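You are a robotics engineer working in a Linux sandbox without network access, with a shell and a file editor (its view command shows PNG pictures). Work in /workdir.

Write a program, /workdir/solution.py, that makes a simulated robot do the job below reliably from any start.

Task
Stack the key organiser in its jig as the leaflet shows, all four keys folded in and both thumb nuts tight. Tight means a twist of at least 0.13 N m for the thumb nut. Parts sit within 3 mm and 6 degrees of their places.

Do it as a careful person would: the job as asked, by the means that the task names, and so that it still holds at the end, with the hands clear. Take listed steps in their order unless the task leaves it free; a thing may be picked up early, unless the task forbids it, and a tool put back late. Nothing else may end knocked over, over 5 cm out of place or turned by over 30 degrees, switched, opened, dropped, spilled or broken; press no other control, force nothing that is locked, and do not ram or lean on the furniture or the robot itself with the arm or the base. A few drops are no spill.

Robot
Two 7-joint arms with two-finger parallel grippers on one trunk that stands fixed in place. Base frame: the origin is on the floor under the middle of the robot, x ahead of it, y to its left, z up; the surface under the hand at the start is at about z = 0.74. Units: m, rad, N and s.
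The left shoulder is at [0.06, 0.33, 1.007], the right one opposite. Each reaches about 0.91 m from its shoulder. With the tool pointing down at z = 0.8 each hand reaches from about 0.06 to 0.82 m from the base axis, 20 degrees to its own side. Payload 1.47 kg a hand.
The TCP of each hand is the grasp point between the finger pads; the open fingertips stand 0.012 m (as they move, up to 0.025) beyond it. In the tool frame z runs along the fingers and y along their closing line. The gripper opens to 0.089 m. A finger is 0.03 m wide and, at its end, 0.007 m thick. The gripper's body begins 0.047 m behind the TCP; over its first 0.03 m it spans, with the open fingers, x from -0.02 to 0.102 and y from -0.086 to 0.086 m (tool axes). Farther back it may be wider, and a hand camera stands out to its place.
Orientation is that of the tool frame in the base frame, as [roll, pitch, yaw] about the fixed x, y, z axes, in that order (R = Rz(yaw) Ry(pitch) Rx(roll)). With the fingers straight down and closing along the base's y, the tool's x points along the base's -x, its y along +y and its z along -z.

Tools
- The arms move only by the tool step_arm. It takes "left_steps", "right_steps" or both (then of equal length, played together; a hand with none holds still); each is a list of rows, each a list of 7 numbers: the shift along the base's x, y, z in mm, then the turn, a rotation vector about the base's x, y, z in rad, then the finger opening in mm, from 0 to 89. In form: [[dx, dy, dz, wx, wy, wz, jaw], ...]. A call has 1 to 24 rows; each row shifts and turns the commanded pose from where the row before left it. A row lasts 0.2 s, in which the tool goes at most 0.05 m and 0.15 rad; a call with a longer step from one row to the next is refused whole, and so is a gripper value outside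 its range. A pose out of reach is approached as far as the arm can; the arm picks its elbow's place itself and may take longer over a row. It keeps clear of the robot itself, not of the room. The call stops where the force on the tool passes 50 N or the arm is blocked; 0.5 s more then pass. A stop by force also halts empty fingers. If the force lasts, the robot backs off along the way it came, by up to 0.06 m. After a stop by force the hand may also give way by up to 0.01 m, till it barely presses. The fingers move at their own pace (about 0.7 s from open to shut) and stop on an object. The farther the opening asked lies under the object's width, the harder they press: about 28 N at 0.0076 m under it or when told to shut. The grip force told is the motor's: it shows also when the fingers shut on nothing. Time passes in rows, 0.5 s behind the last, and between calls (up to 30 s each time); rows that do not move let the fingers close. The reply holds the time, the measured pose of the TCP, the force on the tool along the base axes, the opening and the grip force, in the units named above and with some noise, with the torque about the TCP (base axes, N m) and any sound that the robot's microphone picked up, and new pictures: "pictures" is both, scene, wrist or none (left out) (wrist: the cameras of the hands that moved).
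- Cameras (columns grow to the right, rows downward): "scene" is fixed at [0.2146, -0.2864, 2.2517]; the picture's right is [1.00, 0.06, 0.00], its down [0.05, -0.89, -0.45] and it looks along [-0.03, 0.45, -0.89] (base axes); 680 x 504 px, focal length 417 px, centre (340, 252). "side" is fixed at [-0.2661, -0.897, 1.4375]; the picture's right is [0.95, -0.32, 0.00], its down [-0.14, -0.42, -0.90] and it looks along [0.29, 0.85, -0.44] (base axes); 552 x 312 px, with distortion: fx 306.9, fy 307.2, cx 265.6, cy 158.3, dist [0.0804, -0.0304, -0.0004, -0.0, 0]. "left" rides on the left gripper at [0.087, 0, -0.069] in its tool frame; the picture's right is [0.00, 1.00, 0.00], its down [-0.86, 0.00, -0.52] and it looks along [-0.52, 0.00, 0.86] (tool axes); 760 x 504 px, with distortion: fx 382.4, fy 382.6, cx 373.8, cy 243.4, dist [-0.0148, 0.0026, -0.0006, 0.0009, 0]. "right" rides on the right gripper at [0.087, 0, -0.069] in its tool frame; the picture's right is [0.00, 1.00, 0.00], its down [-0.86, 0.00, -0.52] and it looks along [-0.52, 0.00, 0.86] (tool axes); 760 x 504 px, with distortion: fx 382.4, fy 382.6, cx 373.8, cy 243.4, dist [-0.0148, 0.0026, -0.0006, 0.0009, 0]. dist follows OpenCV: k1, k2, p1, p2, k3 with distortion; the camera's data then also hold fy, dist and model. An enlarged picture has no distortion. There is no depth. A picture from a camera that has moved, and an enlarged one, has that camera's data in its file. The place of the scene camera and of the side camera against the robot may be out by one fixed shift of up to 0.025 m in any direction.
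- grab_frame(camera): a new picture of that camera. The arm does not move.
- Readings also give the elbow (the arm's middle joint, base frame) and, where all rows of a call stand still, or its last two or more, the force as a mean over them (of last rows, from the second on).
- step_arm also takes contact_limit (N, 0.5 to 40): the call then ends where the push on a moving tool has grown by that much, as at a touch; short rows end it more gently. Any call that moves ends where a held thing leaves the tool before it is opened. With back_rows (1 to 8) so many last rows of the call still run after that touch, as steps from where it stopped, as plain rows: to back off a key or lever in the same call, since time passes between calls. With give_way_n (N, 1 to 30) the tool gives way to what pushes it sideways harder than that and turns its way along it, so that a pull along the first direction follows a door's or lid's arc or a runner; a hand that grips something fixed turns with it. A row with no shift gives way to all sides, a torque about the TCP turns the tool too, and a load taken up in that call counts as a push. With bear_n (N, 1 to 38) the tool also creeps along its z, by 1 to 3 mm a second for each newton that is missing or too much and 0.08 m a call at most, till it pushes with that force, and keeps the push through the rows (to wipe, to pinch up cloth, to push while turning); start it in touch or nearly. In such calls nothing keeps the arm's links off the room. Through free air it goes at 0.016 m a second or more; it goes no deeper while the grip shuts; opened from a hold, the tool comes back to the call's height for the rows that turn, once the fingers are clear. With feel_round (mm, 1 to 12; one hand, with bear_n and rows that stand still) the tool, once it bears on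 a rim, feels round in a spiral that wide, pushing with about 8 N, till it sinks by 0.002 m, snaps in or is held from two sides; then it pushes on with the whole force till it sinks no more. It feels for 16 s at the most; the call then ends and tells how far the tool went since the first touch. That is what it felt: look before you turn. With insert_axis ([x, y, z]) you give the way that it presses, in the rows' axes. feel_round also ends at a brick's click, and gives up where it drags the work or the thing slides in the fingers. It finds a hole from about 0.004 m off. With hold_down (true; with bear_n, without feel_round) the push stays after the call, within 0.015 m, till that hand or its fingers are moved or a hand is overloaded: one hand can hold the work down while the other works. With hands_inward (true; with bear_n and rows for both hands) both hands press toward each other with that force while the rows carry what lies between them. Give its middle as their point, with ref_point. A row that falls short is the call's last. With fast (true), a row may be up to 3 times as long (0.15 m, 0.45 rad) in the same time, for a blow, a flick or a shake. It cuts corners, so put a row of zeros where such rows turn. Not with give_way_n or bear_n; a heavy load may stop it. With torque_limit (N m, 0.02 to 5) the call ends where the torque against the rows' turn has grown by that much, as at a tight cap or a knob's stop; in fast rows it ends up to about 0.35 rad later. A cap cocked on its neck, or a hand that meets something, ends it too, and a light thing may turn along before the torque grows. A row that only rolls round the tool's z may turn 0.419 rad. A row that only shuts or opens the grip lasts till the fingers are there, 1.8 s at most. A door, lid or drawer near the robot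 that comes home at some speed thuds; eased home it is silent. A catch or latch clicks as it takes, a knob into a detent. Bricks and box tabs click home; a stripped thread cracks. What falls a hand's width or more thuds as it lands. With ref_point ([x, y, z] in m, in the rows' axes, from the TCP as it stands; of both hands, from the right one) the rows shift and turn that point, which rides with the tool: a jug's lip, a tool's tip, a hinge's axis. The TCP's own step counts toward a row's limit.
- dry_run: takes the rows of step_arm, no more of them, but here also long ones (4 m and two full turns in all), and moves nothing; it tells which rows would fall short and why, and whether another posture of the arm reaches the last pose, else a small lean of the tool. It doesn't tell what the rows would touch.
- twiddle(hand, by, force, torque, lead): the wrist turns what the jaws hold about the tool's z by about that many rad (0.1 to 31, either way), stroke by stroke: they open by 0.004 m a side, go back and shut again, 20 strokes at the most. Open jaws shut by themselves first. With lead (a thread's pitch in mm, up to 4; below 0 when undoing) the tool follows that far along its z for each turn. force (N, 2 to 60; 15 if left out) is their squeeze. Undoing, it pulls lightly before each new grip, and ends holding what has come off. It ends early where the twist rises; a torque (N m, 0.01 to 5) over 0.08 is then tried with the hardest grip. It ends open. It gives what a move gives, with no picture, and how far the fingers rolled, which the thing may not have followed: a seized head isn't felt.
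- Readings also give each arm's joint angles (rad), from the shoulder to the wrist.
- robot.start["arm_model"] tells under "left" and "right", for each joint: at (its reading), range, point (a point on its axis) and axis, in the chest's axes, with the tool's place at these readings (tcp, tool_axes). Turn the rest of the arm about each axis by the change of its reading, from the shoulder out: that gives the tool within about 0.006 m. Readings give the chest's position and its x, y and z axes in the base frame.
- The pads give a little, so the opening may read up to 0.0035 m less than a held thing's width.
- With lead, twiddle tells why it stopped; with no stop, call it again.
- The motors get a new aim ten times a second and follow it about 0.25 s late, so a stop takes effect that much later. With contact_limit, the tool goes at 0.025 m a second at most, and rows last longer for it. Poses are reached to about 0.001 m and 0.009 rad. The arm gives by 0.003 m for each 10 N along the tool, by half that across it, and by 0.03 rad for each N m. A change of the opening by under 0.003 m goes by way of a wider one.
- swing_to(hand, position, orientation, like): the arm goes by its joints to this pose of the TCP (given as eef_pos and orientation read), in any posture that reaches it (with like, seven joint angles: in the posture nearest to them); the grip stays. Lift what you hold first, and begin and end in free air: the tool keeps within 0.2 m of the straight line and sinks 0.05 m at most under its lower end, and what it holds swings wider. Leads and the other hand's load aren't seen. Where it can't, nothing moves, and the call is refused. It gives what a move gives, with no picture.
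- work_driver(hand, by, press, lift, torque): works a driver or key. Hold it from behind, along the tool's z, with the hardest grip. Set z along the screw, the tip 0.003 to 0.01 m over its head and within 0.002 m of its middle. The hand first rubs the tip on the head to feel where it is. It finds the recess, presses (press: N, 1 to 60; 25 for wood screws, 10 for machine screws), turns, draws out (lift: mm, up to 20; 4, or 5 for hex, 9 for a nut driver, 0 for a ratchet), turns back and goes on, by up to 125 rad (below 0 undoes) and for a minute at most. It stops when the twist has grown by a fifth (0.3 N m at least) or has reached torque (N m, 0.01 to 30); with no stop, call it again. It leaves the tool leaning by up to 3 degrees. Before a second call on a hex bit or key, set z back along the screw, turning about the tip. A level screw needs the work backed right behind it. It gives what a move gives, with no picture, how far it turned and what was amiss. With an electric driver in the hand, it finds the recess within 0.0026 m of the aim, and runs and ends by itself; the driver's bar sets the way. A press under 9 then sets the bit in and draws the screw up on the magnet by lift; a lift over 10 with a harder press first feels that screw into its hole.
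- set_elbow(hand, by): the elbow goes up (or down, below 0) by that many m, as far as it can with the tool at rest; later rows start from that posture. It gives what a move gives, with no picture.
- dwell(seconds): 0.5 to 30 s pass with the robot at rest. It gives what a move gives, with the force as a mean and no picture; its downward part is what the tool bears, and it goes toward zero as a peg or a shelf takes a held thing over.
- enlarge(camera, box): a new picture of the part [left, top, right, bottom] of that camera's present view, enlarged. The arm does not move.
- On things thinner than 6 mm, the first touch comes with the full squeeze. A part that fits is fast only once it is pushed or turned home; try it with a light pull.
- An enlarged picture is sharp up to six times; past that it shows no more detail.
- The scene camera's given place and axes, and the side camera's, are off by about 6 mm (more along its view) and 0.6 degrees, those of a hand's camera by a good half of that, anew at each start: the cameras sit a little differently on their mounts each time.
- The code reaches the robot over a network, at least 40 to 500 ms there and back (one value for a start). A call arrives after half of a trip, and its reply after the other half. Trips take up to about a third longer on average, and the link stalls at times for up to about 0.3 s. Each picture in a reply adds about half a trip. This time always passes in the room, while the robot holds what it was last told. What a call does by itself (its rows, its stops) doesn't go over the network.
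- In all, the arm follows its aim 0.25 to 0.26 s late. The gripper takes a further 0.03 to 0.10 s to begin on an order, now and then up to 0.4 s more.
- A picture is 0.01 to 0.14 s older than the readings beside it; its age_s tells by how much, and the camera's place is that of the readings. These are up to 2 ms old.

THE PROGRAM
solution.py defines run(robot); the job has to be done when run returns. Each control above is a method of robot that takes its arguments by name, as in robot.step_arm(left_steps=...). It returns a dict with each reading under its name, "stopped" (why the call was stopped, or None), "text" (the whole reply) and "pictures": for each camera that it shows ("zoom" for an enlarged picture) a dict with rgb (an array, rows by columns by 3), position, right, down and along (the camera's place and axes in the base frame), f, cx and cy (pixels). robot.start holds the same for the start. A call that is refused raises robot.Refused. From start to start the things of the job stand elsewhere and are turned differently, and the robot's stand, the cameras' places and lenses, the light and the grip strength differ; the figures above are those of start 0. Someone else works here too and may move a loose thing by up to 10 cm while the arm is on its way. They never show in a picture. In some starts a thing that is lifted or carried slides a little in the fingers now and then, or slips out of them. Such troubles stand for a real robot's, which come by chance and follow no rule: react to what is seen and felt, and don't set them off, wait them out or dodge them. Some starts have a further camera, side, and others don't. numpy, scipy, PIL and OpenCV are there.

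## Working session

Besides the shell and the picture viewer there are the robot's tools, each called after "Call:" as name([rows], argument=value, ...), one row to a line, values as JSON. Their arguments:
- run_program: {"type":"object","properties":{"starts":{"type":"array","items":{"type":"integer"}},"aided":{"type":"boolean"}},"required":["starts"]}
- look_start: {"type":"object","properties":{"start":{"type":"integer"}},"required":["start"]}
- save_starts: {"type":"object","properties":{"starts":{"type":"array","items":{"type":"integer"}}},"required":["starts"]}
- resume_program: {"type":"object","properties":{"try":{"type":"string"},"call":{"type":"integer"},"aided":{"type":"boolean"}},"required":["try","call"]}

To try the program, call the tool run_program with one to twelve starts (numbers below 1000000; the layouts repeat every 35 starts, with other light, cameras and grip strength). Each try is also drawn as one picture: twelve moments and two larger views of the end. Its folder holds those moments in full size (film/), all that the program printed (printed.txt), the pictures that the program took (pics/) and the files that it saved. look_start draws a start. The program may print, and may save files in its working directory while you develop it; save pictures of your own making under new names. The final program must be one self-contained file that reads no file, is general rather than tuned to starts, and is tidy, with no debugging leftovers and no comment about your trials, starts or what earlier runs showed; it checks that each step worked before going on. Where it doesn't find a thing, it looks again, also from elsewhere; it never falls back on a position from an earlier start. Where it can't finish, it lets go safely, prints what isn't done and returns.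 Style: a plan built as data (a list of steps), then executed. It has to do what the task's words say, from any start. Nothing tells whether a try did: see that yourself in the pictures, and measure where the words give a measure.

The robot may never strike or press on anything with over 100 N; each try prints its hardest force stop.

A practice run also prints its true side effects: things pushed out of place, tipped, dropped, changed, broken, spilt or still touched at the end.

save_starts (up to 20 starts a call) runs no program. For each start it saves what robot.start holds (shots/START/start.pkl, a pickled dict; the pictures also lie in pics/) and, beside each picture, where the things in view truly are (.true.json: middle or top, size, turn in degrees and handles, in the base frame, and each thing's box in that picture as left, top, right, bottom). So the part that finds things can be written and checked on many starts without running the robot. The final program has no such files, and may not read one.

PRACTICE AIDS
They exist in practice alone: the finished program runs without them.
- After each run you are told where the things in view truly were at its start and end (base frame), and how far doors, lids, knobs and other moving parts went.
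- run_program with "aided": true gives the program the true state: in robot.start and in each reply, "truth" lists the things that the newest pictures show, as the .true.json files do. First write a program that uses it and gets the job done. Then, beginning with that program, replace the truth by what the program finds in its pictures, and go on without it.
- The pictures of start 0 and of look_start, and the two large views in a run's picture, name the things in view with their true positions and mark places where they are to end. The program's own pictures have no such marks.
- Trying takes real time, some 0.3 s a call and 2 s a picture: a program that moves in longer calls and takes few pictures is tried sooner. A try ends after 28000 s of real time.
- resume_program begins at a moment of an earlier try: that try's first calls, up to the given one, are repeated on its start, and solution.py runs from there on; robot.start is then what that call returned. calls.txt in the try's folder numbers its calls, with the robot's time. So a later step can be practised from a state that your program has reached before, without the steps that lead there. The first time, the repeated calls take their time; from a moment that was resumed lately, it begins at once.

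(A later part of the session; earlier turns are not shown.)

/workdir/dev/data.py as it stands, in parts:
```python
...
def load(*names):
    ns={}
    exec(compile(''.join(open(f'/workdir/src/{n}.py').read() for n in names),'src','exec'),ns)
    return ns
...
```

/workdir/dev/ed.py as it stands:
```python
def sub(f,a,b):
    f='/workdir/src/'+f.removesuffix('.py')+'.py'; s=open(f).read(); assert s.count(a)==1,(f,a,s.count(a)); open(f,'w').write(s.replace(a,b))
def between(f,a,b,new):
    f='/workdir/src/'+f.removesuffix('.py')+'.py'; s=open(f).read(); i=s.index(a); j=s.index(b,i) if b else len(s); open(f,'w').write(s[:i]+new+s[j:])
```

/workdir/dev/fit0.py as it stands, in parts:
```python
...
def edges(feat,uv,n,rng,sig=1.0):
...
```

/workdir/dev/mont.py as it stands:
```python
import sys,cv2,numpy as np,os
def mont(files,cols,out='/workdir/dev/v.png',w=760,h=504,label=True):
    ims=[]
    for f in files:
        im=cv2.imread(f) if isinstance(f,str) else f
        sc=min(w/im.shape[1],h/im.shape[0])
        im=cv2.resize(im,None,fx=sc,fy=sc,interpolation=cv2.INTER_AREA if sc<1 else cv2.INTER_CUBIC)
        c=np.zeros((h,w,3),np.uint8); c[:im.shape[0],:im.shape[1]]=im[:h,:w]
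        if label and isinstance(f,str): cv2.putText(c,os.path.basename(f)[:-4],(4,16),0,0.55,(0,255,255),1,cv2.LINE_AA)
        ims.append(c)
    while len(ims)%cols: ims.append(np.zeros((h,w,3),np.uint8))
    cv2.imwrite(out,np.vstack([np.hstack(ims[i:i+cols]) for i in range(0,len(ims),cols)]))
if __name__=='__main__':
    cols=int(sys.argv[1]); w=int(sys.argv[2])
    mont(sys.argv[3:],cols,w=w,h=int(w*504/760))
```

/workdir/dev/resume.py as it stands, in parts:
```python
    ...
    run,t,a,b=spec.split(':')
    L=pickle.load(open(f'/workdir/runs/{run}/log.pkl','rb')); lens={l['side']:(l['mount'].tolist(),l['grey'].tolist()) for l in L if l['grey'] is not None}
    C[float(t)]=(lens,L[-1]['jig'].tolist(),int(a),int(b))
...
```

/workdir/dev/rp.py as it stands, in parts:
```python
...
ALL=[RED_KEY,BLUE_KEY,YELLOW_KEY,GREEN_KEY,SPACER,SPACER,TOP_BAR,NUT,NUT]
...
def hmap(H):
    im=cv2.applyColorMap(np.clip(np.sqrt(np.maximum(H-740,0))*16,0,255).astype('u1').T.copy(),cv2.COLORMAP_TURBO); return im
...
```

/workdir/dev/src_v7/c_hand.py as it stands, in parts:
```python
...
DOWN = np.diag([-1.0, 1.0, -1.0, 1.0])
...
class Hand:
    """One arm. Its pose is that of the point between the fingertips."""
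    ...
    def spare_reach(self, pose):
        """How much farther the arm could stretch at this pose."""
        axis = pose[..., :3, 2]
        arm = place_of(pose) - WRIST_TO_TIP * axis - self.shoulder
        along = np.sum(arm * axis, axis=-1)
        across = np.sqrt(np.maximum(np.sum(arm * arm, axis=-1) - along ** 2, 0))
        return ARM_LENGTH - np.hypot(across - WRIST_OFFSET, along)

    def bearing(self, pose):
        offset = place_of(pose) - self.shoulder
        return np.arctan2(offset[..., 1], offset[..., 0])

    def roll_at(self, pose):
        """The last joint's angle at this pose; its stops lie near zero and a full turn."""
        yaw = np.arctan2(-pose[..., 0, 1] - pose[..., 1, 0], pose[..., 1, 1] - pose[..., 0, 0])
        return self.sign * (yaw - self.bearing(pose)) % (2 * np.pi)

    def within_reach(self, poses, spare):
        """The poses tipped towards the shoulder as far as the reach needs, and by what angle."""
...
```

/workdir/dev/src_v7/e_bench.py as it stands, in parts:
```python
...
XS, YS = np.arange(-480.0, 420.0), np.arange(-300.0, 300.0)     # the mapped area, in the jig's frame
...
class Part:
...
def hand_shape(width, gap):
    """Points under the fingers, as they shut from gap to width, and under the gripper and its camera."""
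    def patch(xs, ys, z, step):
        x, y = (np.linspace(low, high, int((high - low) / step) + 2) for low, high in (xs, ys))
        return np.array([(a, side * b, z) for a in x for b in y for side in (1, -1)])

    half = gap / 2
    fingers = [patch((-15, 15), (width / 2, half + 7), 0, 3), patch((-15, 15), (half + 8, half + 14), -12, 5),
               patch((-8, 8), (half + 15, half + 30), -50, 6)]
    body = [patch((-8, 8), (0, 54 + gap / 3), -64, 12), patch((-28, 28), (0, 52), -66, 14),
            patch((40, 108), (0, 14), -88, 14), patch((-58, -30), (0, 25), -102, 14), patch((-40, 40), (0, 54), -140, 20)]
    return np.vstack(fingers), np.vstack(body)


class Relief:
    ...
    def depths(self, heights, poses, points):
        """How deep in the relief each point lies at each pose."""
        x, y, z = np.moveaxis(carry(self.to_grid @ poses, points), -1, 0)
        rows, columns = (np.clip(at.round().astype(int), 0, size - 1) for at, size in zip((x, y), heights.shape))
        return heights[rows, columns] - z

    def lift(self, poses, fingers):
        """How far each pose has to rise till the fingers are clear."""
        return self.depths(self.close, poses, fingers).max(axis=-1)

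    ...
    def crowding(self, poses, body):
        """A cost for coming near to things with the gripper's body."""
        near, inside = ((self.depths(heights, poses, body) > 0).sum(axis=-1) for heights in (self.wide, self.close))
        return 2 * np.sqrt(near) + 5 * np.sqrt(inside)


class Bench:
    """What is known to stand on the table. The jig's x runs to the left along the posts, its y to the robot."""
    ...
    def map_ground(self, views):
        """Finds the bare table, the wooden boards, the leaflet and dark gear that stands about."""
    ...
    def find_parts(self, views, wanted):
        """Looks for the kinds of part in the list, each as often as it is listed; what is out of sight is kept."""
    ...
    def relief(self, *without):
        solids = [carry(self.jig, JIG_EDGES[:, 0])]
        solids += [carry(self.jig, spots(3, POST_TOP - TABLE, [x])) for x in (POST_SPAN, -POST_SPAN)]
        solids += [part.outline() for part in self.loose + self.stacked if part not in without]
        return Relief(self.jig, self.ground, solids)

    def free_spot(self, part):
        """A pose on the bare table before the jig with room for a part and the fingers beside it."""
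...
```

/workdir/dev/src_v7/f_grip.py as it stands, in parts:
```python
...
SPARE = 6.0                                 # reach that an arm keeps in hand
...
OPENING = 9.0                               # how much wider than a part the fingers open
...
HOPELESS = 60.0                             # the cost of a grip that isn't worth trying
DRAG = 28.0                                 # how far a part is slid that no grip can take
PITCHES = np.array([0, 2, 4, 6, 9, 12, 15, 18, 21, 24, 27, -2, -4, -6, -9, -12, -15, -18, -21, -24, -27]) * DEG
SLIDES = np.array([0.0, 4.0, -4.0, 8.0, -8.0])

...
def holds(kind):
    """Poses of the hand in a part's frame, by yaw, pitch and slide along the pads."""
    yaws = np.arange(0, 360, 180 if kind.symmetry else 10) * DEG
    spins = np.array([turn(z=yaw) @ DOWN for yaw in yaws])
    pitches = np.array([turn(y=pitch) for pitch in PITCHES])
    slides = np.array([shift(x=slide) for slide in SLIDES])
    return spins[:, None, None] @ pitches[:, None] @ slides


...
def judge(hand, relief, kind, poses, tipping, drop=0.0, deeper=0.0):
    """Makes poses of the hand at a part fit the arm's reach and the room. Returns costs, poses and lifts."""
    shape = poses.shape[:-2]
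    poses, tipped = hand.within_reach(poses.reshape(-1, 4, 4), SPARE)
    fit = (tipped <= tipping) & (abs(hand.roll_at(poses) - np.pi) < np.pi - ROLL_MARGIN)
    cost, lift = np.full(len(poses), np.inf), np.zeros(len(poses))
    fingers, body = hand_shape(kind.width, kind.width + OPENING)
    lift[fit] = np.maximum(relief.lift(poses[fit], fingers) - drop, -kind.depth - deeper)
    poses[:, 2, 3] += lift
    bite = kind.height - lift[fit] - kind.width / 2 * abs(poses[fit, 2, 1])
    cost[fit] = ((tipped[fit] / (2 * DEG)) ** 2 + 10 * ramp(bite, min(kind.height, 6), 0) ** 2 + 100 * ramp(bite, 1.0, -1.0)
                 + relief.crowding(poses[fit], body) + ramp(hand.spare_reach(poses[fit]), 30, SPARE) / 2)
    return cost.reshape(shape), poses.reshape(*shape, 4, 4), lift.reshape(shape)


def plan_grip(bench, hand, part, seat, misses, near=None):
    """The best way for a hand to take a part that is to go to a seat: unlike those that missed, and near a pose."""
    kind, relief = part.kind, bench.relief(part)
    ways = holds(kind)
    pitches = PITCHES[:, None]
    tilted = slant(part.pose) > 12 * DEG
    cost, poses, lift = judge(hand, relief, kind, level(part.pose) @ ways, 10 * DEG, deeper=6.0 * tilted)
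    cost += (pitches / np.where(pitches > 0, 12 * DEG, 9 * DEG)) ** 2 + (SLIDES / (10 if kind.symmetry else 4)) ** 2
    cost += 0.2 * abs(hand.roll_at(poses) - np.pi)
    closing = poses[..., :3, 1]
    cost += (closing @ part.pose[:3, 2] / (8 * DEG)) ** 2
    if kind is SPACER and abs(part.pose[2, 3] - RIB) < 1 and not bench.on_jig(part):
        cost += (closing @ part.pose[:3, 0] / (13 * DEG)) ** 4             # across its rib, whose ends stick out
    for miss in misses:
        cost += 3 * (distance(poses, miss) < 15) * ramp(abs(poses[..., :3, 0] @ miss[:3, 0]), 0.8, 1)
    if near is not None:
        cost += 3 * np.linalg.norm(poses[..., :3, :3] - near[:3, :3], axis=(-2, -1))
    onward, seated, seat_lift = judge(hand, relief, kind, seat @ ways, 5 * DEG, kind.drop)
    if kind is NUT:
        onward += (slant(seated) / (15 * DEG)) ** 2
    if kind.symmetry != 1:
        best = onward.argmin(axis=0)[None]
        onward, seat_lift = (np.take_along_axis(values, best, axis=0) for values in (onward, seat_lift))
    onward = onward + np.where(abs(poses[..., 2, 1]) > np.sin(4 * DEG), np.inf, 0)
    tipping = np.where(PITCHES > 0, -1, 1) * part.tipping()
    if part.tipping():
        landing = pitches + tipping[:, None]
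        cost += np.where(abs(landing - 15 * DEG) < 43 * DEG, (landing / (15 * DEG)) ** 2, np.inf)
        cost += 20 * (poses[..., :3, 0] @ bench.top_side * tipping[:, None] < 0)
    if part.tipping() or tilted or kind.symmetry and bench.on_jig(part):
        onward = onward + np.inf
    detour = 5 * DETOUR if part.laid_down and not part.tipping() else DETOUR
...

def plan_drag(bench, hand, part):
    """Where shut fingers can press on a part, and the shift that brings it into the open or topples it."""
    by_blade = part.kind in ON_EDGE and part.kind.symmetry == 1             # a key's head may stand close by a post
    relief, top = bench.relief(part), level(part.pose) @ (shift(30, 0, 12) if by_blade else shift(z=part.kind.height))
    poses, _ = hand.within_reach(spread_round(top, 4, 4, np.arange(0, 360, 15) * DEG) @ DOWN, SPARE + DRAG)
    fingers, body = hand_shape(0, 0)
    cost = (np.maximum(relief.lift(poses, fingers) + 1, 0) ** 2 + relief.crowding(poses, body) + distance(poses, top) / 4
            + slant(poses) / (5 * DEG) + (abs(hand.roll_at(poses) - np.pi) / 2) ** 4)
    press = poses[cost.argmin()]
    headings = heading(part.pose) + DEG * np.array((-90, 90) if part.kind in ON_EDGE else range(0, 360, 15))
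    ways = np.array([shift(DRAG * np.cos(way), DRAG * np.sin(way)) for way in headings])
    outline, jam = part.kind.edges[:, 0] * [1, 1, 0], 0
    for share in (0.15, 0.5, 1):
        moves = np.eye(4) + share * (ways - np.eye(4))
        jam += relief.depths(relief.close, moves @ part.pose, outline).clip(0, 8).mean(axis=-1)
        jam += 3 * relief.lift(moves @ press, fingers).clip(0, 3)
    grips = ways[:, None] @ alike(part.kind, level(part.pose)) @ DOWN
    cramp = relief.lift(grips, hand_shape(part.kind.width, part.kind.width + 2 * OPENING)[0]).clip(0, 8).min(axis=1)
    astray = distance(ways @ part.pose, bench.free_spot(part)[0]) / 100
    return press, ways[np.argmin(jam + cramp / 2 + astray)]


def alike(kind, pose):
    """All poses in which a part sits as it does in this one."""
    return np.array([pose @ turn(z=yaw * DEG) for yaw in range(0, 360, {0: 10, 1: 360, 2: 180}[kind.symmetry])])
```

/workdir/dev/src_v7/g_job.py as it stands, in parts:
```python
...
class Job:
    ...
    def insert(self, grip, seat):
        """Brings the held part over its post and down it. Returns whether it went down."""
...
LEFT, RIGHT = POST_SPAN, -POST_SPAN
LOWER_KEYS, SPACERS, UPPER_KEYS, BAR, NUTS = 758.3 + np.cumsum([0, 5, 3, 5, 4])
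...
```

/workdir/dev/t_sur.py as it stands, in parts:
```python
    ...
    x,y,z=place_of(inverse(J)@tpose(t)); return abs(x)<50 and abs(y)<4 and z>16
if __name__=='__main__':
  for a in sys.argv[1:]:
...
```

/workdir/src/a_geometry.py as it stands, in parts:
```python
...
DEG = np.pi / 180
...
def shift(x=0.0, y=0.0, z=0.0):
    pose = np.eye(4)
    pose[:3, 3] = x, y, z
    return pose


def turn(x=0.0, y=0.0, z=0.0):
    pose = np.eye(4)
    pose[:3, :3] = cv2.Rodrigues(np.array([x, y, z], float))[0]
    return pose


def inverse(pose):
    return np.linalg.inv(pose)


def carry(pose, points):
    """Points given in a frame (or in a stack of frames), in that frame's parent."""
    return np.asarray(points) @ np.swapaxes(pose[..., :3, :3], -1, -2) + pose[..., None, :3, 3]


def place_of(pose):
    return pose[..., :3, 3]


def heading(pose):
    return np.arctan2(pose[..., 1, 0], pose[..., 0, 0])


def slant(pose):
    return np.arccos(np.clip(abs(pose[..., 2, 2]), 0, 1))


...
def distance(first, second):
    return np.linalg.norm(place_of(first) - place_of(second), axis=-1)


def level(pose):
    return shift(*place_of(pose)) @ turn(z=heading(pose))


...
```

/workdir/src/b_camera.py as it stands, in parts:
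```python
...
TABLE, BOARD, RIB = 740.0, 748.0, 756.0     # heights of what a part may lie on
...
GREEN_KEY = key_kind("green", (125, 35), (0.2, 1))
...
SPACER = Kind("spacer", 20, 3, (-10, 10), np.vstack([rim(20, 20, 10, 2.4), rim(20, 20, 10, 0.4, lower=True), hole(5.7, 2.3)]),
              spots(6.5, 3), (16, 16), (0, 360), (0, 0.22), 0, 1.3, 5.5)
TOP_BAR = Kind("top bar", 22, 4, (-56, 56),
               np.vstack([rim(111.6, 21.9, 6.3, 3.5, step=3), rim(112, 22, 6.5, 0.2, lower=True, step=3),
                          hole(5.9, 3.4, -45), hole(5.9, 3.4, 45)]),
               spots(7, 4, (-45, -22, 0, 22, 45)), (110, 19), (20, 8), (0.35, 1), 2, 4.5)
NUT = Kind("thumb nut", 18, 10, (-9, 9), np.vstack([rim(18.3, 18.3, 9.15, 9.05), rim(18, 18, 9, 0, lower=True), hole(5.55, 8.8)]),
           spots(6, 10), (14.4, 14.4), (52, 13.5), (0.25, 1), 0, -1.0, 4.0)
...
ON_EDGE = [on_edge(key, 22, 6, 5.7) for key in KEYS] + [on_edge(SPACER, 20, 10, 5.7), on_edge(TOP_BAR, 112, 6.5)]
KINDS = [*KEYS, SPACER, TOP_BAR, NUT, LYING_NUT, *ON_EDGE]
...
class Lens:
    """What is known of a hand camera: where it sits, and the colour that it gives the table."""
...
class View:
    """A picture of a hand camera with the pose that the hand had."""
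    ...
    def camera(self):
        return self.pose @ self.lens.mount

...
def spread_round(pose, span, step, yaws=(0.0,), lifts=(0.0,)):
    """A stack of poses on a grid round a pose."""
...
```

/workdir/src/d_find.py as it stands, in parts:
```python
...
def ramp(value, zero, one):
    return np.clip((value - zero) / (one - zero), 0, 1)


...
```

```bash
cd /workdir/runs/035_start218; python3 ../../dev/mont.py 3 640 s39_look_from.png s43_approach.png s44_approach.png s47_look_from.png s49_approach.png s50_approach.png; cp ../../dev/v.png ../../dev/v0.png; cd ../035_start236; python3 - <<'E'
import pickle
L=pickle.load(open('log.pkl','rb'))
print([(l['file'],round(l['t'])) for l in L if 760<l['t']<980])
E
```

```text
[('s45_on_post.png', 764), ('s46_approach.png', 787), ('s47_approach.png', 793), ('s48_look_from.png', 820), ('s49_look_from.png', 828), ('s50_look_from.png', 841), ('s51_look_from.png', 846), ('s52_approach.png', 867), ('s53_approach.png', 871), ('s54_look_from.png', 905), ('s55_look_from.png', 910), ('s56_look_from.png', 926), ('s57_look_from.png', 931), ('s58_approach.png', 960), ('s59_approach.png', 970)]
```

View /workdir/dev/v0.png

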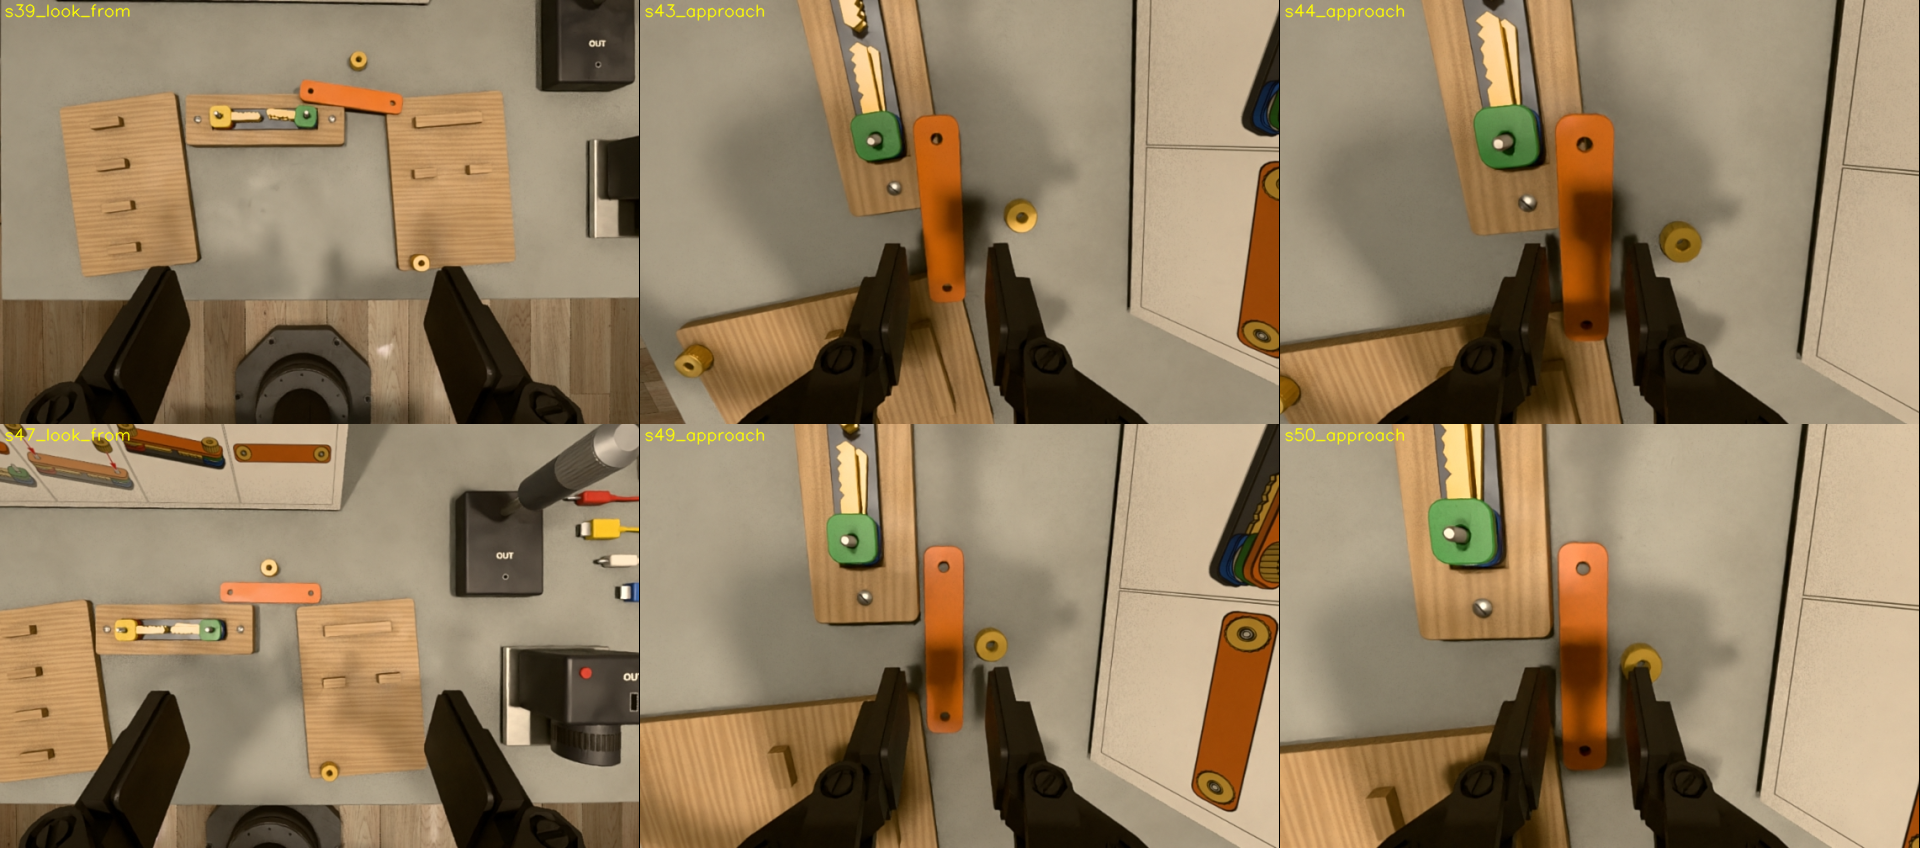

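```bash
cd /workdir; cat dev/x_drops.py dev/t_drag.py; nproc; cat > dev/t_far.py <<'E'
from rp import *
import sys
def scene(run):
    f=f'/tmp/scene_{run}.pkl'
    if os.path.exists(f):
        d=pickle.load(open(f,'rb')); b=Bench(d['jig']); b.ground,b.bare,b.on_table=d['g']; b.loose=[Part(KINDS[k],p) for k,p in d['loose']]; return b
    L=pickle.load(open(f'/workdir/runs/{run}/log.pkl','rb'))
    lens={l['side']:Lens(l['mount'],l['grey']) for l in L}
    V=[View(dict(l['pic'],rgb=cv2.imread(f'/workdir/runs/{run}/'+l['file'])[...,::-1]),l['pose'],l['gap'],lens[l['side']]) for l in L[:14] if l['tag']=='look_from' and l['jig'] is not None and l['pose'][2,3]>900][:4]
    b=Bench(L[-1]['jig']); b.map_ground(V); b.find_parts(V,ALL)
    pickle.dump(dict(jig=b.jig,g=(b.ground,b.bare,b.on_table),loose=[(KINDS.index(p.kind),p.pose) for p in b.loose]),open(f,'wb')); return b
HANDS=[Hand(FakeRobot,s) for s in ('left','right')]
def seat_of(b,kind):
    z={NUT:NUTS,TOP_BAR:BAR,SPACER:SPACERS}.get(kind,UPPER_KEYS); post=0 if kind is TOP_BAR else RIGHT
    return b.jig@shift(post,0,z-TABLE)
def best(b,part): return min((plan_grip(b,h,part,seat_of(b,part.kind),[]) for h in HANDS),key=lambda g:g.cost)
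def show(g):
    held=inverse(g.pose)@g.part.pose
    return f'{g.hand.side[0]} c{g.cost:.1f} {"direct" if g.direct else "VIA"} slant{slant(g.pose)/DEG:.0f} side{np.arcsin(g.pose[2,1])/DEG:.1f} pitch{np.arcsin(g.pose[2,0])/DEG:.0f} held{place_of(held)} z{g.pose[2,3]:.1f} spare{g.hand.spare_reach(g.pose):.0f}'
if __name__=='__main__':
    b=scene('035_start236'); b.loose=[p for p in b.loose if p.kind is NUT and p.pose[0,3]>800]
    for xy in ((880,-191),(885,-190),(883,-186)):
        p=b.loose[0]; p.pose=shift(*xy,740); t=time.time(); g=best(b,p); print(xy,show(g),round(time.time()-t,1))
        f,body=hand_shape(18,27); r=b.relief(p); print('   crowd',r.crowding(g.pose[None],body),'lift',r.lift(g.pose[None],f), 'yaw',heading(g.pose)/DEG)
    cv2.imwrite('/workdir/dev/v0.png',hmap(b.relief().heights))
    b=scene('035_start218'); b.loose=[p for p in b.loose if p.kind is NUT]
    for xyz,h in (((752.7,-79,748),-96),((770.7,-87.4,740),89),((791,-107,740),89),((795,-38,740),93)):
        p=Part(TOP_BAR,shift(*xyz)@turn(z=h*DEG)); print(xyz,show(best(b,p)))
    cv2.imwrite('/workdir/dev/v1.png',hmap(b.relief().heights))
    mont(['/workdir/dev/v0.png','/workdir/dev/v1.png'],2,w=900,h=600)
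E
cd dev; python3 t_far.py
```

```text
import random
_DROP = dict(rng=None, seen=set())
_bring0, _held0, _follow0 = Job.bring, Job.see_held, Hand.follow
def _rng(job):
    if _DROP['rng'] is None: _DROP['rng'] = random.Random(int(1e3 * abs(job.bench.jig[:2, 3].sum()) + 1e4 * job.hands[0].lens.mount[0, 3]))
    return _DROP['rng']
def _bring(self, hand, target):
    n = len(self.wanted)
    if n not in _DROP['seen']:
        _DROP['seen'].add(n); u = _rng(self).random()
        if u < 0.42:
            def cut(path, **o):
                del hand.follow
                k = max(2, int(len(path) * _rng(self).uniform(0.25, 0.98)))
                if k > 22: hand.follow(path[:k - 22]); path, k = path[k - 22:], 22
                tcps = [p @ TO_TCP for p in [hand.aim] + path[:k]]
                rows = [[*map(float, place_of(b) - place_of(a)), *map(float, turn_between(a, b)), 0.0] for a, b in zip(tcps, tcps[1:])]
                hand.jaw = rows[-1][6] = rows[-2][6] = hand.gap + 6
                hand.read(hand.robot.step_arm(**{hand.side + '_steps': rows})); hand.aim = hand.pose
                print(f'  TEST DROP {self.grip.part.kind.name} at {place_of(inverse(self.bench.jig) @ hand.pose)}', flush=True)
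                return 'test drop'
            hand.follow = cut
        elif u < 0.55: _DROP['hover'] = True
    return _bring0(self, hand, target)
def _held(self, grip):
    _held0(self, grip)
    if _DROP.pop('hover', False):
        grip.hand.set_jaw(grip.hand.gap + 6); print(f'  TEST DROP at hover {grip.part.kind.name}', flush=True); raise Mishap('test drop')
Job.bring, Job.see_held = _bring, _held
_survey0 = Job.survey
def _survey(self):
    if _t() > 1700: print('TEST TIMEOUT'); raise SystemExit
    r = _survey0(self)
    T = {}
    for l in LOG[-4:]:
        for t in l['truth'] or []:
            if any(k in t['name'] for k in ('key', 'nut', 'spacer', 'top bar')): T[t['name'], tuple(np.round(np.array(t['centre']) * 200))] = t
    if self.surveys > 1: print('  TRUE', ' '.join(f"{t['name'].split()[-1][:3]}{np.round(np.array(t['centre']) * 1000).astype(int)}t{t['tilt']}" for t in T.values() if t['tilt'] > 3 or t['centre'][2] < 0.7555), flush=True)
    return r
Job.survey = _survey
for s in PLAN:
    if s.action is _survey0: s.action = _survey
from t_sur import *
V,J=views('025_start144'); W=surveys(V)[1]; T=truth_of(W,J); b=Bench(J)
b.stacked=[Part(KIND[t['name']],tpose(t)) for t in T if stacked(t,J)]
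b.map_ground(W); b.find_parts(W,[TOP_BAR,NUT,NUT])
H=[Hand(FakeRobot,s) for s in('left','right')]
seat=J@shift(0,0,BAR-TABLE)
for h in H:
    p=b.named(TOP_BAR)[0]; g=plan_grip(b,h,p,seat,[]); print(h.side,g.cost,place_of(g.pose))
    t0=time.time(); press,way=plan_drag(b,h,p); print(place_of(press),yaw_and_lean(press)[0]/DEG,slant(press)/DEG,place_of(way),time.time()-t0)
    n=Part(NUT,J@shift(-45,0,NUTS-TABLE),inverted=True); b.stacked.append(Part(TOP_BAR,seat)); b.loose.append(n)
    g=plan_grip(b,h,n,n.pose,[]); y,l=yaw_and_lean(g.pose); print('flip',g.cost,place_of(g.pose),y/DEG,l/DEG,g.tipping/DEG,place_of(inverse(g.pose)@n.pose@shift(z=5)))
    held=as_held(NUT,inverse(g.pose)@n.pose); spot,_=b.free_spot(n); h.aim=g.pose
    targets = alike(NUT, spot) @ shift(z=10.5) @ turn(y=g.tipping*np.sign(held[1,1])) @ shift(z=-5)
    c,pose,lift=plan_arrival(b,h,n,held,targets); y,l=yaw_and_lean(pose); print('land',c,place_of(pose),y/DEG,l/DEG,lift,h.roll_at(pose)/DEG)
    b.loose.remove(n); b.stacked.pop()
    for ts in ([0,0,0],pose[:3,0]*[1,1,0]):
        b.top_side=np.array(ts,float); n=Part(LYING_NUT,spot@turn(z=y-heading(spot)),laid_down=True)
        g=plan_grip(b,h,n,seat,[]); y2,l=yaw_and_lean(g.pose); print('second',g.cost,place_of(g.pose),y2/DEG,l/DEG,g.tipping/DEG)
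    b.top_side=np.zeros(3)
2
(880, -191) r c41.8 direct slant28 side0.5 pitch28 held[-0.4 -0.1  8.1] z747.3 spare7 0.1
   crowd [11.9] lift [0.] yaw 30.284209287124014
(885, -190) r c119.6 direct slant29 side0.0 pitch29 held[-35.6  -0.   64.6] z813.8 spare9 0.1
   crowd [0.] lift [0.] yaw 10.006411694346477
(883, -186) r c119.3 direct slant28 side0.0 pitch28 held[-43.5  -0.   80.2] z831.3 spare9 0.1
   crowd [0.] lift [0.] yaw 10.001017679557757
(752.7, -79, 748) r c113.0 direct slant15 side0.0 pitch15 held[ 2.  -0.   7.3] z754.5 spare17
(770.7, -87.4, 740) r c114.5 direct slant19 side1.7 pitch19 held[ 0.5 -0.3 10.5] z749.8 spare6
(791, -107, 740) r c129.9 VIA slant26 side4.5 pitch25 held[-0.2 -0.7  9. ] z748.2 spare6
(795, -38, 740) l cinf VIA slant24 side-21.1 pitch12 held[-0.  0.  0.] z740.0 spare6
```

View /workdir/dev/v.png

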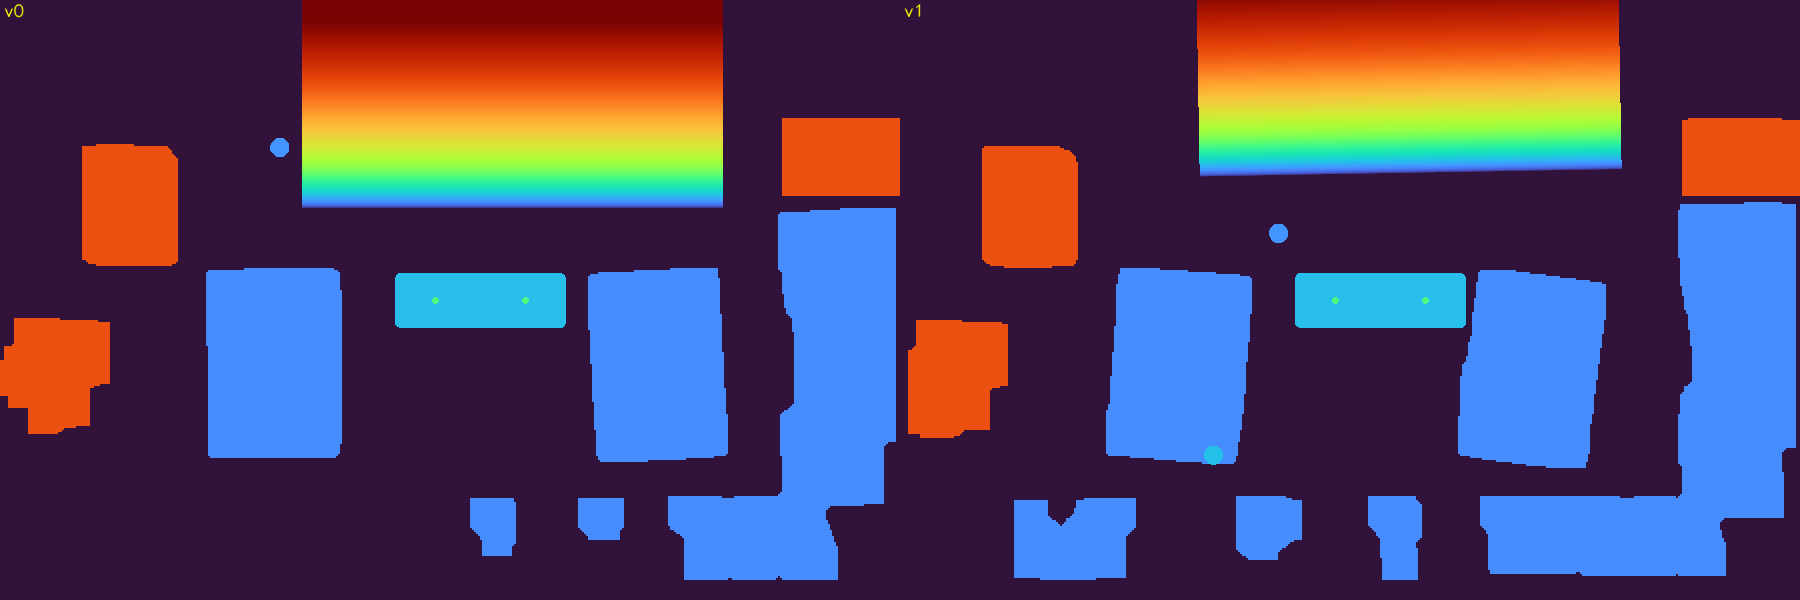

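```bash
cd /workdir; cat > dev/t_map2.py <<'E'
from t_far import *
run=sys.argv[1]; out=sys.argv[2]
b=scene(run); b.loose=[]
rel=b.relief(); b.relief=lambda *a: rel
ims=[]; stats=[]
for kind,yaw in ((TOP_BAR,0),(TOP_BAR,30),(TOP_BAR,-30),(TOP_BAR,90),(GREEN_KEY,0),(GREEN_KEY,30),(SPACER,0),(NUT,0)):
    im=hmap(rel.heights)//3; n=bad=0
    for x in range(-240,161,20):
        for y in range(-125,-14,15):
            pose=b.jig@shift(x,y)@turn(z=yaw*DEG)
            if rel.depths(rel.heights,pose[None],kind.edges[:,0]*[1,1,0]).max()>0.5: continue
            c=best(b,Part(kind,pose)).cost; n+=1; bad+=c>60
            col=(0,255,0) if c<20 else (0,255,255) if c<40 else (0,160,255) if c<60 else (0,0,255)
            cv2.circle(im,(int(x-XS[0]),int(y-YS[0])),5,col,-1)
    im=im[130:380,200:700].copy(); cv2.putText(im,f'{kind.name} {yaw} {bad}/{n}',(5,240),0,0.6,(255,255,255),1); ims.append(im); stats.append(f'{bad}/{n}')
mont(ims,4,out=out,w=500,h=250); print(stats)
E
cd dev; time python3 t_map2.py 035_start218 /workdir/dev/v0.png; cd ..; cat > /tmp/e.py <<'E'
import sys; sys.path.insert(0,'/workdir/dev')
from ed import *
sub('f_grip','''PITCHES = np.array([0, 2, 4, 6, 9, 12, 15, 18, 21, 24, 27, -2, -4, -6, -9, -12, -15, -18, -21, -24, -27]) * DEG
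SLIDES = np.array([0.0, 4.0, -4.0, 8.0, -8.0])''','''PITCHES = np.array([0, 2, 4, *range(6, 43, 3), -2, -4, *range(-6, -28, -3)]) * DEG
SLIDES = np.array([0.0, 4.0, -4.0, 8.0, -8.0, 12.0, -12.0])''')
sub('f_grip','''    """Poses of the hand in a part's frame, by yaw, pitch and slide along the pads."""
    yaws = np.arange(0, 360, 180 if kind.symmetry else 10) * DEG
    spins = np.array([turn(z=yaw) @ DOWN for yaw in yaws])''','''    """Poses of the hand in a part's frame, by place and yaw, by pitch and by slide along the pads."""
    places = (0, 25, -25, 45, -45) if kind is TOP_BAR else (0,)
    yaws = np.arange(0, 360, 180 if kind.symmetry else 10) * DEG
    spins = np.array([shift(x) @ turn(z=yaw) @ DOWN for x in places for yaw in yaws])''')
sub('f_grip','min(kind.height, 6)','min(kind.height, 10)')
sub('f_grip','''    cost += (pitches / np.where(pitches > 0, 12 * DEG, 9 * DEG)) ** 2 + (SLIDES / (10 if kind.symmetry else 4)) ** 2
''','''    aside = np.linalg.norm(place_of(ways), axis=-1)
    cost += (pitches / np.where(pitches > 0, 12 * DEG, 9 * DEG)) ** 2
    cost += (aside / {SPACER: 4, NUT: 6, TOP_BAR: 12}.get(kind, 10)) ** 2
''')
sub('f_grip','''    if kind is NUT:
        onward += (slant(seated) / (15 * DEG)) ** 2
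''','''    awkward = (aside > 9) | (pitches > 28 * DEG)
    onward += np.where(awkward, np.inf, (slant(seated) / (15 * DEG)) ** 2 * (kind is NUT))
''')
sub('f_grip','''    onward = onward + np.where(abs(poses[..., 2, 1]) > np.sin(4 * DEG), np.inf, 0)''','''    onward = onward + np.where(awkward | (abs(poses[..., 2, 1]) > np.sin(4 * DEG)), np.inf, 0)''')
sub('e_bench','''patch((-40, 40), (0, 54), -140, 20)]''','''patch((-40, 40), (0, 54), -140, 20),
            patch((-100, 100), (0, 60), -270, 40)]''')
sub('e_bench','''and under the gripper and its camera."""''','''and under the gripper, its camera and the wrist."""''')
E
python3 /tmp/e.py; cd dev; time python3 t_map2.py 035_start218 /workdir/dev/v1.png; python3 t_far.py; python3 -c "
from mont import *
mont(['v0.png','v1.png'],1,w=2000,h=500)"
```

```text
['102/106', '34/51', '24/43', '3/13', '98/109', '71/103', '19/111', '0/111']
['88/106', '11/51', '6/43', '0/13', '95/109', '44/103', '0/111', '0/111']
(880, -191) r c38.5 VIA slant33 side0.2 pitch33 held[-4.6 -0.   6.9] z748.3 spare7 0.2
   crowd [14.3] lift [0.] yaw 40.13167168311348
(885, -190) r c42.0 VIA slant36 side0.0 pitch36 held[-5.2  0.   7.1] z748.8 spare8 0.2
   crowd [15.7] lift [0.] yaw 40.0
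(883, -186) r c119.3 direct slant27 side0.0 pitch27 held[-36.4  -0.   78. ] z826.0 spare9 0.1
   crowd [0.] lift [0.] yaw 10.000288944664762
(752.7, -79, 748) r c11.0 VIA slant6 side0.3 pitch6 held[12.5  0.  -4.4] z742.2 spare6
(770.7, -87.4, 740) r c114.5 direct slant19 side1.7 pitch19 held[ 0.5 -0.3 10.5] z749.8 spare6
(791, -107, 740) r c53.7 VIA slant25 side3.4 pitch25 held[27.6 -0.5 21.3] z747.7 spare6
(795, -38, 740) r c157.3 VIA slant26 side9.6 pitch23 held[24.2 -2.9 28.8] z756.9 spare6
real	0m18.073s
user	0m17.663s
sys	0m0.338s

real	0m46.396s
user	0m45.757s
sys	0m0.577s
```

View /workdir/dev/v.png

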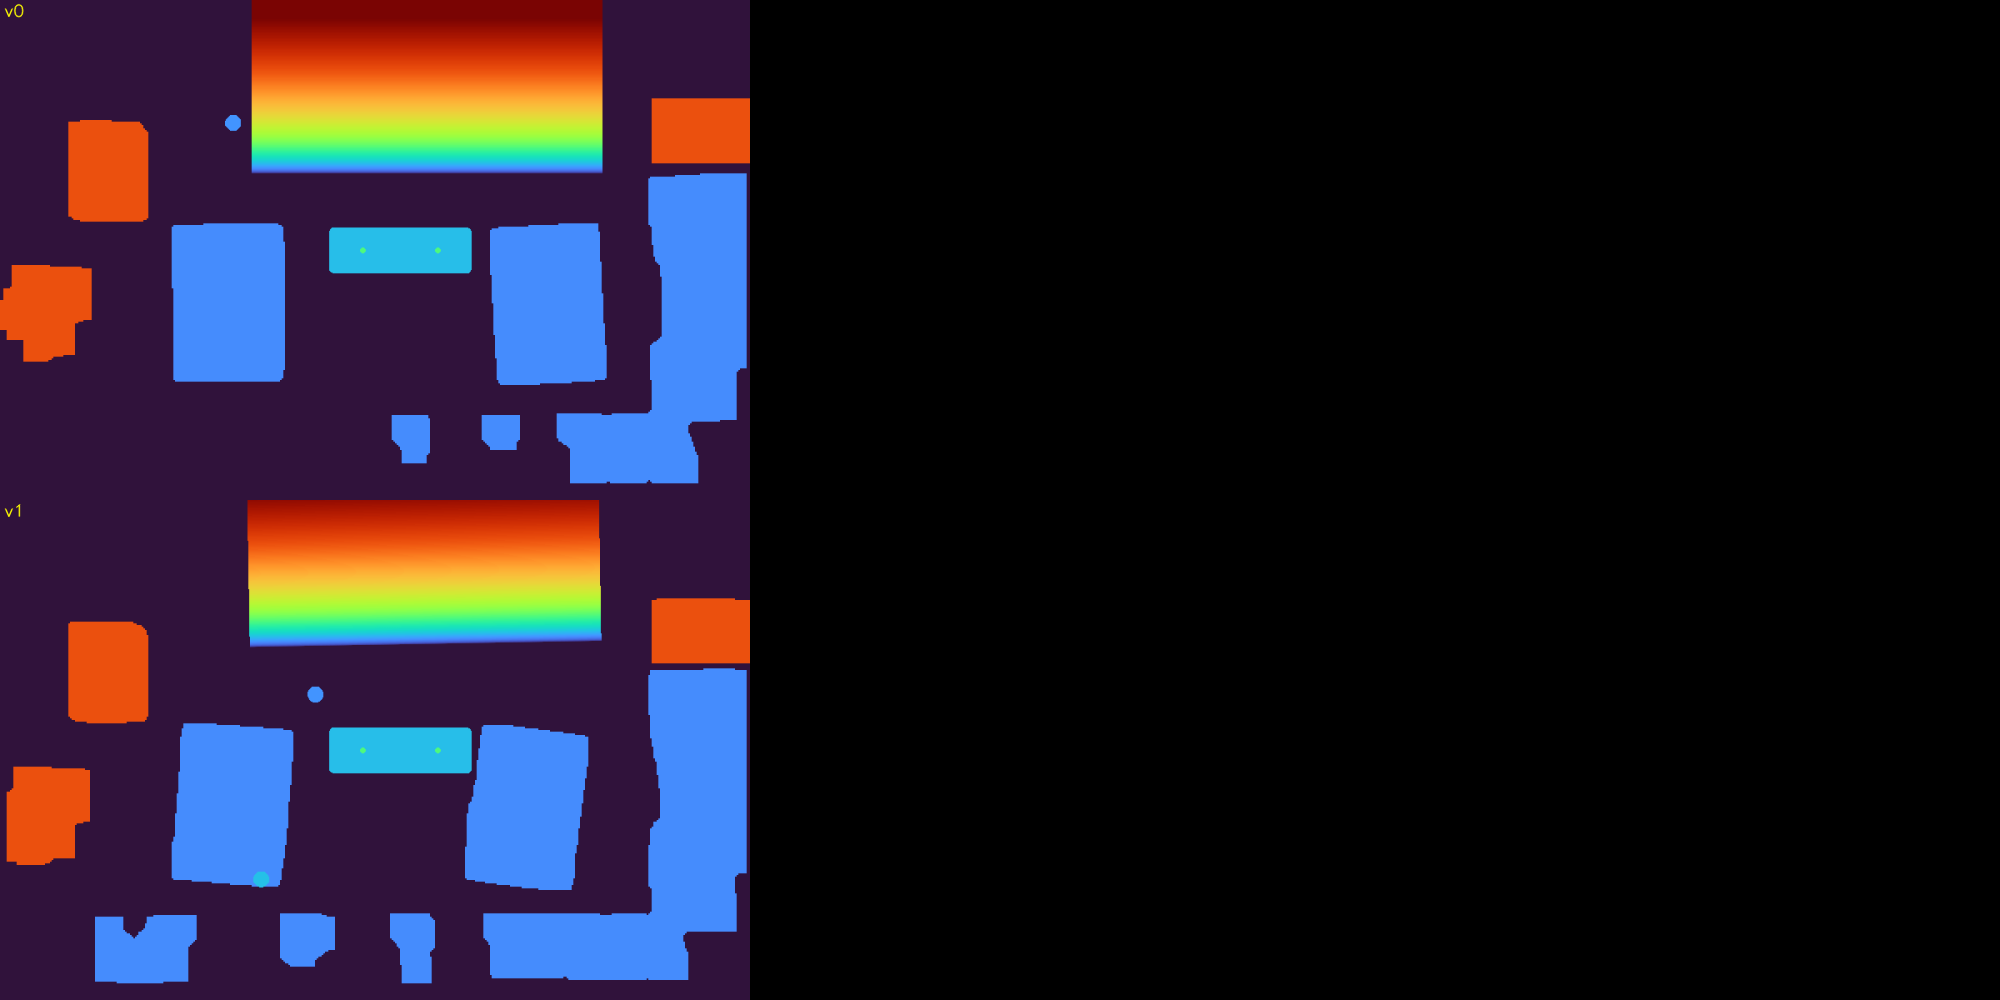

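```bash
cd /workdir; cat > /tmp/e.py <<'E'
import sys; sys.path.insert(0,'/workdir/dev')
from ed import *
sub('f_grip','''    bite = kind.height - lift[fit] - kind.width / 2 * abs(poses[fit, 2, 1])
    cost[fit] = ((tipped[fit] / (2 * DEG)) ** 2 + 10 * ramp(bite, min(kind.height, 10), 0) ** 2 + 100 * ramp(bite, 1.0, -1.0)
''','''    bite, full = kind.height - lift[fit] - kind.width / 2 * abs(poses[fit, 2, 1]), min(kind.height, 10)
    cost[fit] = ((tipped[fit] / (2 * DEG)) ** 2 + 10 * ramp(bite, full, 0) ** 2 + 100 * ramp(bite - 0.35 * full, 0, -2)
''')
between('f_grip','def plan_drag','def alike','''def plan_press(relief, hand, top, earlier):
    """The pose in which the lowest edge of the shut fingers bears on a top, unlike the earlier ones."""
    yaws = hand.bearing(top) - heading(top) + np.arange(0, 360, 15) * DEG
    aims = spread_round(top, 4, 4, yaws) @ DOWN
    poses, (fingers, body) = aims.copy(), hand_shape(0, 0)
    for _ in range(2):
        poses, _ = hand.within_reach(poses, SPARE + DRAG)
        points = carry(poses, fingers)
        lowest = points[..., 2:] < points[..., 2:].min(axis=1, keepdims=True) + 1
        poses[:, :3, 3] += place_of(aims) - np.sum(points * lowest, axis=1) / lowest.sum(axis=1)
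    cost = (np.maximum(relief.lift(poses, fingers) + 1, 0) ** 2 + relief.crowding(poses, body) + distance(aims, top) / 4
            + slant(poses) / (5 * DEG) + 100 * abs(poses[:, 2, 0] * poses[:, 2, 1]) + (abs(hand.roll_at(poses) - np.pi) / 2) ** 4)
    return poses[np.argmin(cost + 3 * sameness(poses, earlier))]


def plan_drag(bench, hand, part, earlier):
    """Where shut fingers can press on a part, and the move that brings it to where it can be taken, or topples it."""
    kind, relief, standing = part.kind, bench.relief(part), part.kind in ON_EDGE
    by_blade = standing and kind.symmetry == 1                              # a key's head may stand close by a post
    top = level(part.pose) @ (shift(30, 0, 12) if by_blade else shift(z=kind.height))
    press = plan_press(relief, hand, top, earlier)
    headings = DEG * np.array((-90, 90) if standing else range(0, 360, 30))
    twists = DEG * np.array((0, -35, 35) if kind.symmetry and not standing else (0,))
    ways = np.array([[top @ shift(share * DRAG * np.cos(way), share * DRAG * np.sin(way)) @ turn(z=share * twist) @ inverse(top)
                      for share in np.linspace(0, 1, 15)[1:]] for way in headings for twist in twists])
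    checks, ends = ways[:, [1, 6, -1]], ways[:, -1] @ level(part.pose)
    jam = (relief.depths(relief.close, checks @ part.pose, kind.edges[:, 0] * [1, 1, 0]).clip(0, 8).mean(axis=-1)
           + relief.lift(checks @ press, hand_shape(0, 0)[0]).clip(0, 3) + ramp(hand.spare_reach(checks @ press), SPARE, 0))
    room = hand_shape(kind.width, kind.width + 2 * OPENING)[0]
    cramp = np.array([relief.lift(alike(kind, end) @ DOWN, room).clip(0, 8).min() for end in ends])
    toil = np.array([judge(hand, relief, kind, end @ holds(kind), 10 * DEG)[0].min() for end in ends]).clip(0, 2 * HOPELESS)
    astray = distance(ends, bench.free_spot(part)[0]) / 100
    return press, ways[np.argmin(3 * jam.sum(axis=1) + cramp / 2 + toil / 20 + astray)]


def sameness(poses, earlier):
    """How many of some earlier poses of a hand each pose is much like."""
    return sum((distance(poses, pose) < 15) * ramp(abs(poses[..., :3, 0] @ pose[:3, 0]), 0.8, 1) for pose in earlier)


''')
sub('f_grip','''    for miss in misses:
        cost += 3 * (distance(poses, miss) < 15) * ramp(abs(poses[..., :3, 0] @ miss[:3, 0]), 0.8, 1)
''','''    cost += 3 * sameness(poses, misses)
''')
E
python3 /tmp/e.py; cat > dev/t_sim.py <<'E'
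from t_far import *
import random
run=sys.argv[1]; b=scene(run); b.loose=[]
rel=b.relief(); b.relief=lambda *a: rel
fs=b.free_spot(Part(TOP_BAR,np.eye(4))); b.free_spot=lambda p: fs
rng=random.Random(int(sys.argv[2])); t0=time.time()
for kind in (TOP_BAR,GREEN_KEY,SPACER,NUT):
    res=[]
    while len(res)<14:
        x,y,yaw=rng.uniform(-200,160),rng.uniform(-110,40),rng.gauss(0,20)+rng.choice((0,180))
        p=Part(kind,b.jig@shift(x,y)@turn(z=yaw*DEG))
        if rel.depths(rel.heights,p.pose[None],kind.edges[:,0]*[1,1,0]).max()>0.5: continue
        g=best(b,p)
        if g.cost<HOPELESS and rng.random()<0.97: continue
        tr=[f'({x:.0f},{y:.0f},{yaw:.0f}) c{g.cost:.0f}']; n=0; E=[]
        while g.cost>HOPELESS and n<6:
            press,way=plan_drag(b,g.hand,p,E); E.append(press); n+=1
            for w in way[::-1]:
                q=w@p.pose
                if rel.depths(rel.heights,q[None],kind.edges[:,0]*[1,1,0]).max()<=0.5: p.pose=q; break
            g=best(b,p); r=inverse(b.jig)@p.pose; tr.append(f's{slant(press)/DEG:.0f}->({r[0,3]:.0f},{r[1,3]:.0f},{heading(r)/DEG:.0f}) c{g.cost:.0f}')
        res.append(n)
        if n>2: print('  ',*tr)
    print(kind.name,res,round(time.time()-t0),flush=True)
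E
cd dev; python3 t_far.py; (timeout 500 python3 t_sim.py 035_start218 1 > /tmp/a.txt 2>&1 & timeout 500 python3 t_sim.py 035_start236 2 > /tmp/b.txt 2>&1; wait); cat /tmp/a.txt /tmp/b.txt
```

```text
(880, -191) r c50.1 VIA slant43 side0.5 pitch43 held[-11.4  -0.1   3.6] z750.3 spare7 0.2
   crowd [23.7] lift [0.] yaw 50.4701275380192
(885, -190) r c88.9 VIA slant42 side0.0 pitch42 held[-8.9  0.   5.5] z750.0 spare18 0.2
   crowd [18.4] lift [0.] yaw 40.0
(883, -186) r c119.3 direct slant27 side0.0 pitch27 held[-36.4  -0.   78. ] z826.0 spare9 0.2
   crowd [0.] lift [0.] yaw 10.000288944664762
(752.7, -79, 748) r c11.0 VIA slant6 side0.3 pitch6 held[12.5  0.  -4.4] z742.2 spare6
(770.7, -87.4, 740) r c114.5 direct slant19 side1.7 pitch19 held[ 0.5 -0.3 10.5] z749.8 spare6
(791, -107, 740) r c73.7 VIA slant25 side3.4 pitch25 held[27.6 -0.5 21.3] z747.7 spare6
(795, -38, 740) r c157.3 VIA slant26 side9.6 pitch23 held[24.2 -2.9 28.8] z756.9 spare6
top bar [2, 1, 1, 1, 1, 1, 1, 1, 1, 1, 1, 1, 1, 1] 6
green key [1, 1, 1, 1, 1, 0, 1, 1, 1, 1, 1, 1, 1, 1] 8
spacer [0, 0, 0, 0, 0, 0, 0, 0, 0, 0, 0, 1, 0, 0] 119
thumb nut [0, 0, 0, 0, 0, 0, 0, 0, 0, 0, 0, 0, 0, 0] 194
   (36,-73,176) c174 s39->(13,-57,176) c142 s33->(41,-59,176) c146 s24->(62,-60,-157) c8
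   (115,-48,-2) c115 s13->(139,-63,-2) c86 s17->(166,-64,-2) c66 s16->(194,-65,-2) c48
top bar [2, 1, 1, 3, 1, 1, 1, 3, 1, 1, 1, 1, 1, 1] 10
green key [1, 1, 1, 2, 1, 1, 1, 1, 1, 1, 1, 1, 1, 1] 12
spacer [0, 0, 0, 0, 0, 0, 0, 0, 2, 0, 0, 0, 0, 0] 77
thumb nut [0, 0, 0, 0, 0, 0, 0, 0, 0, 0, 1, 0, 0, 0] 133
```

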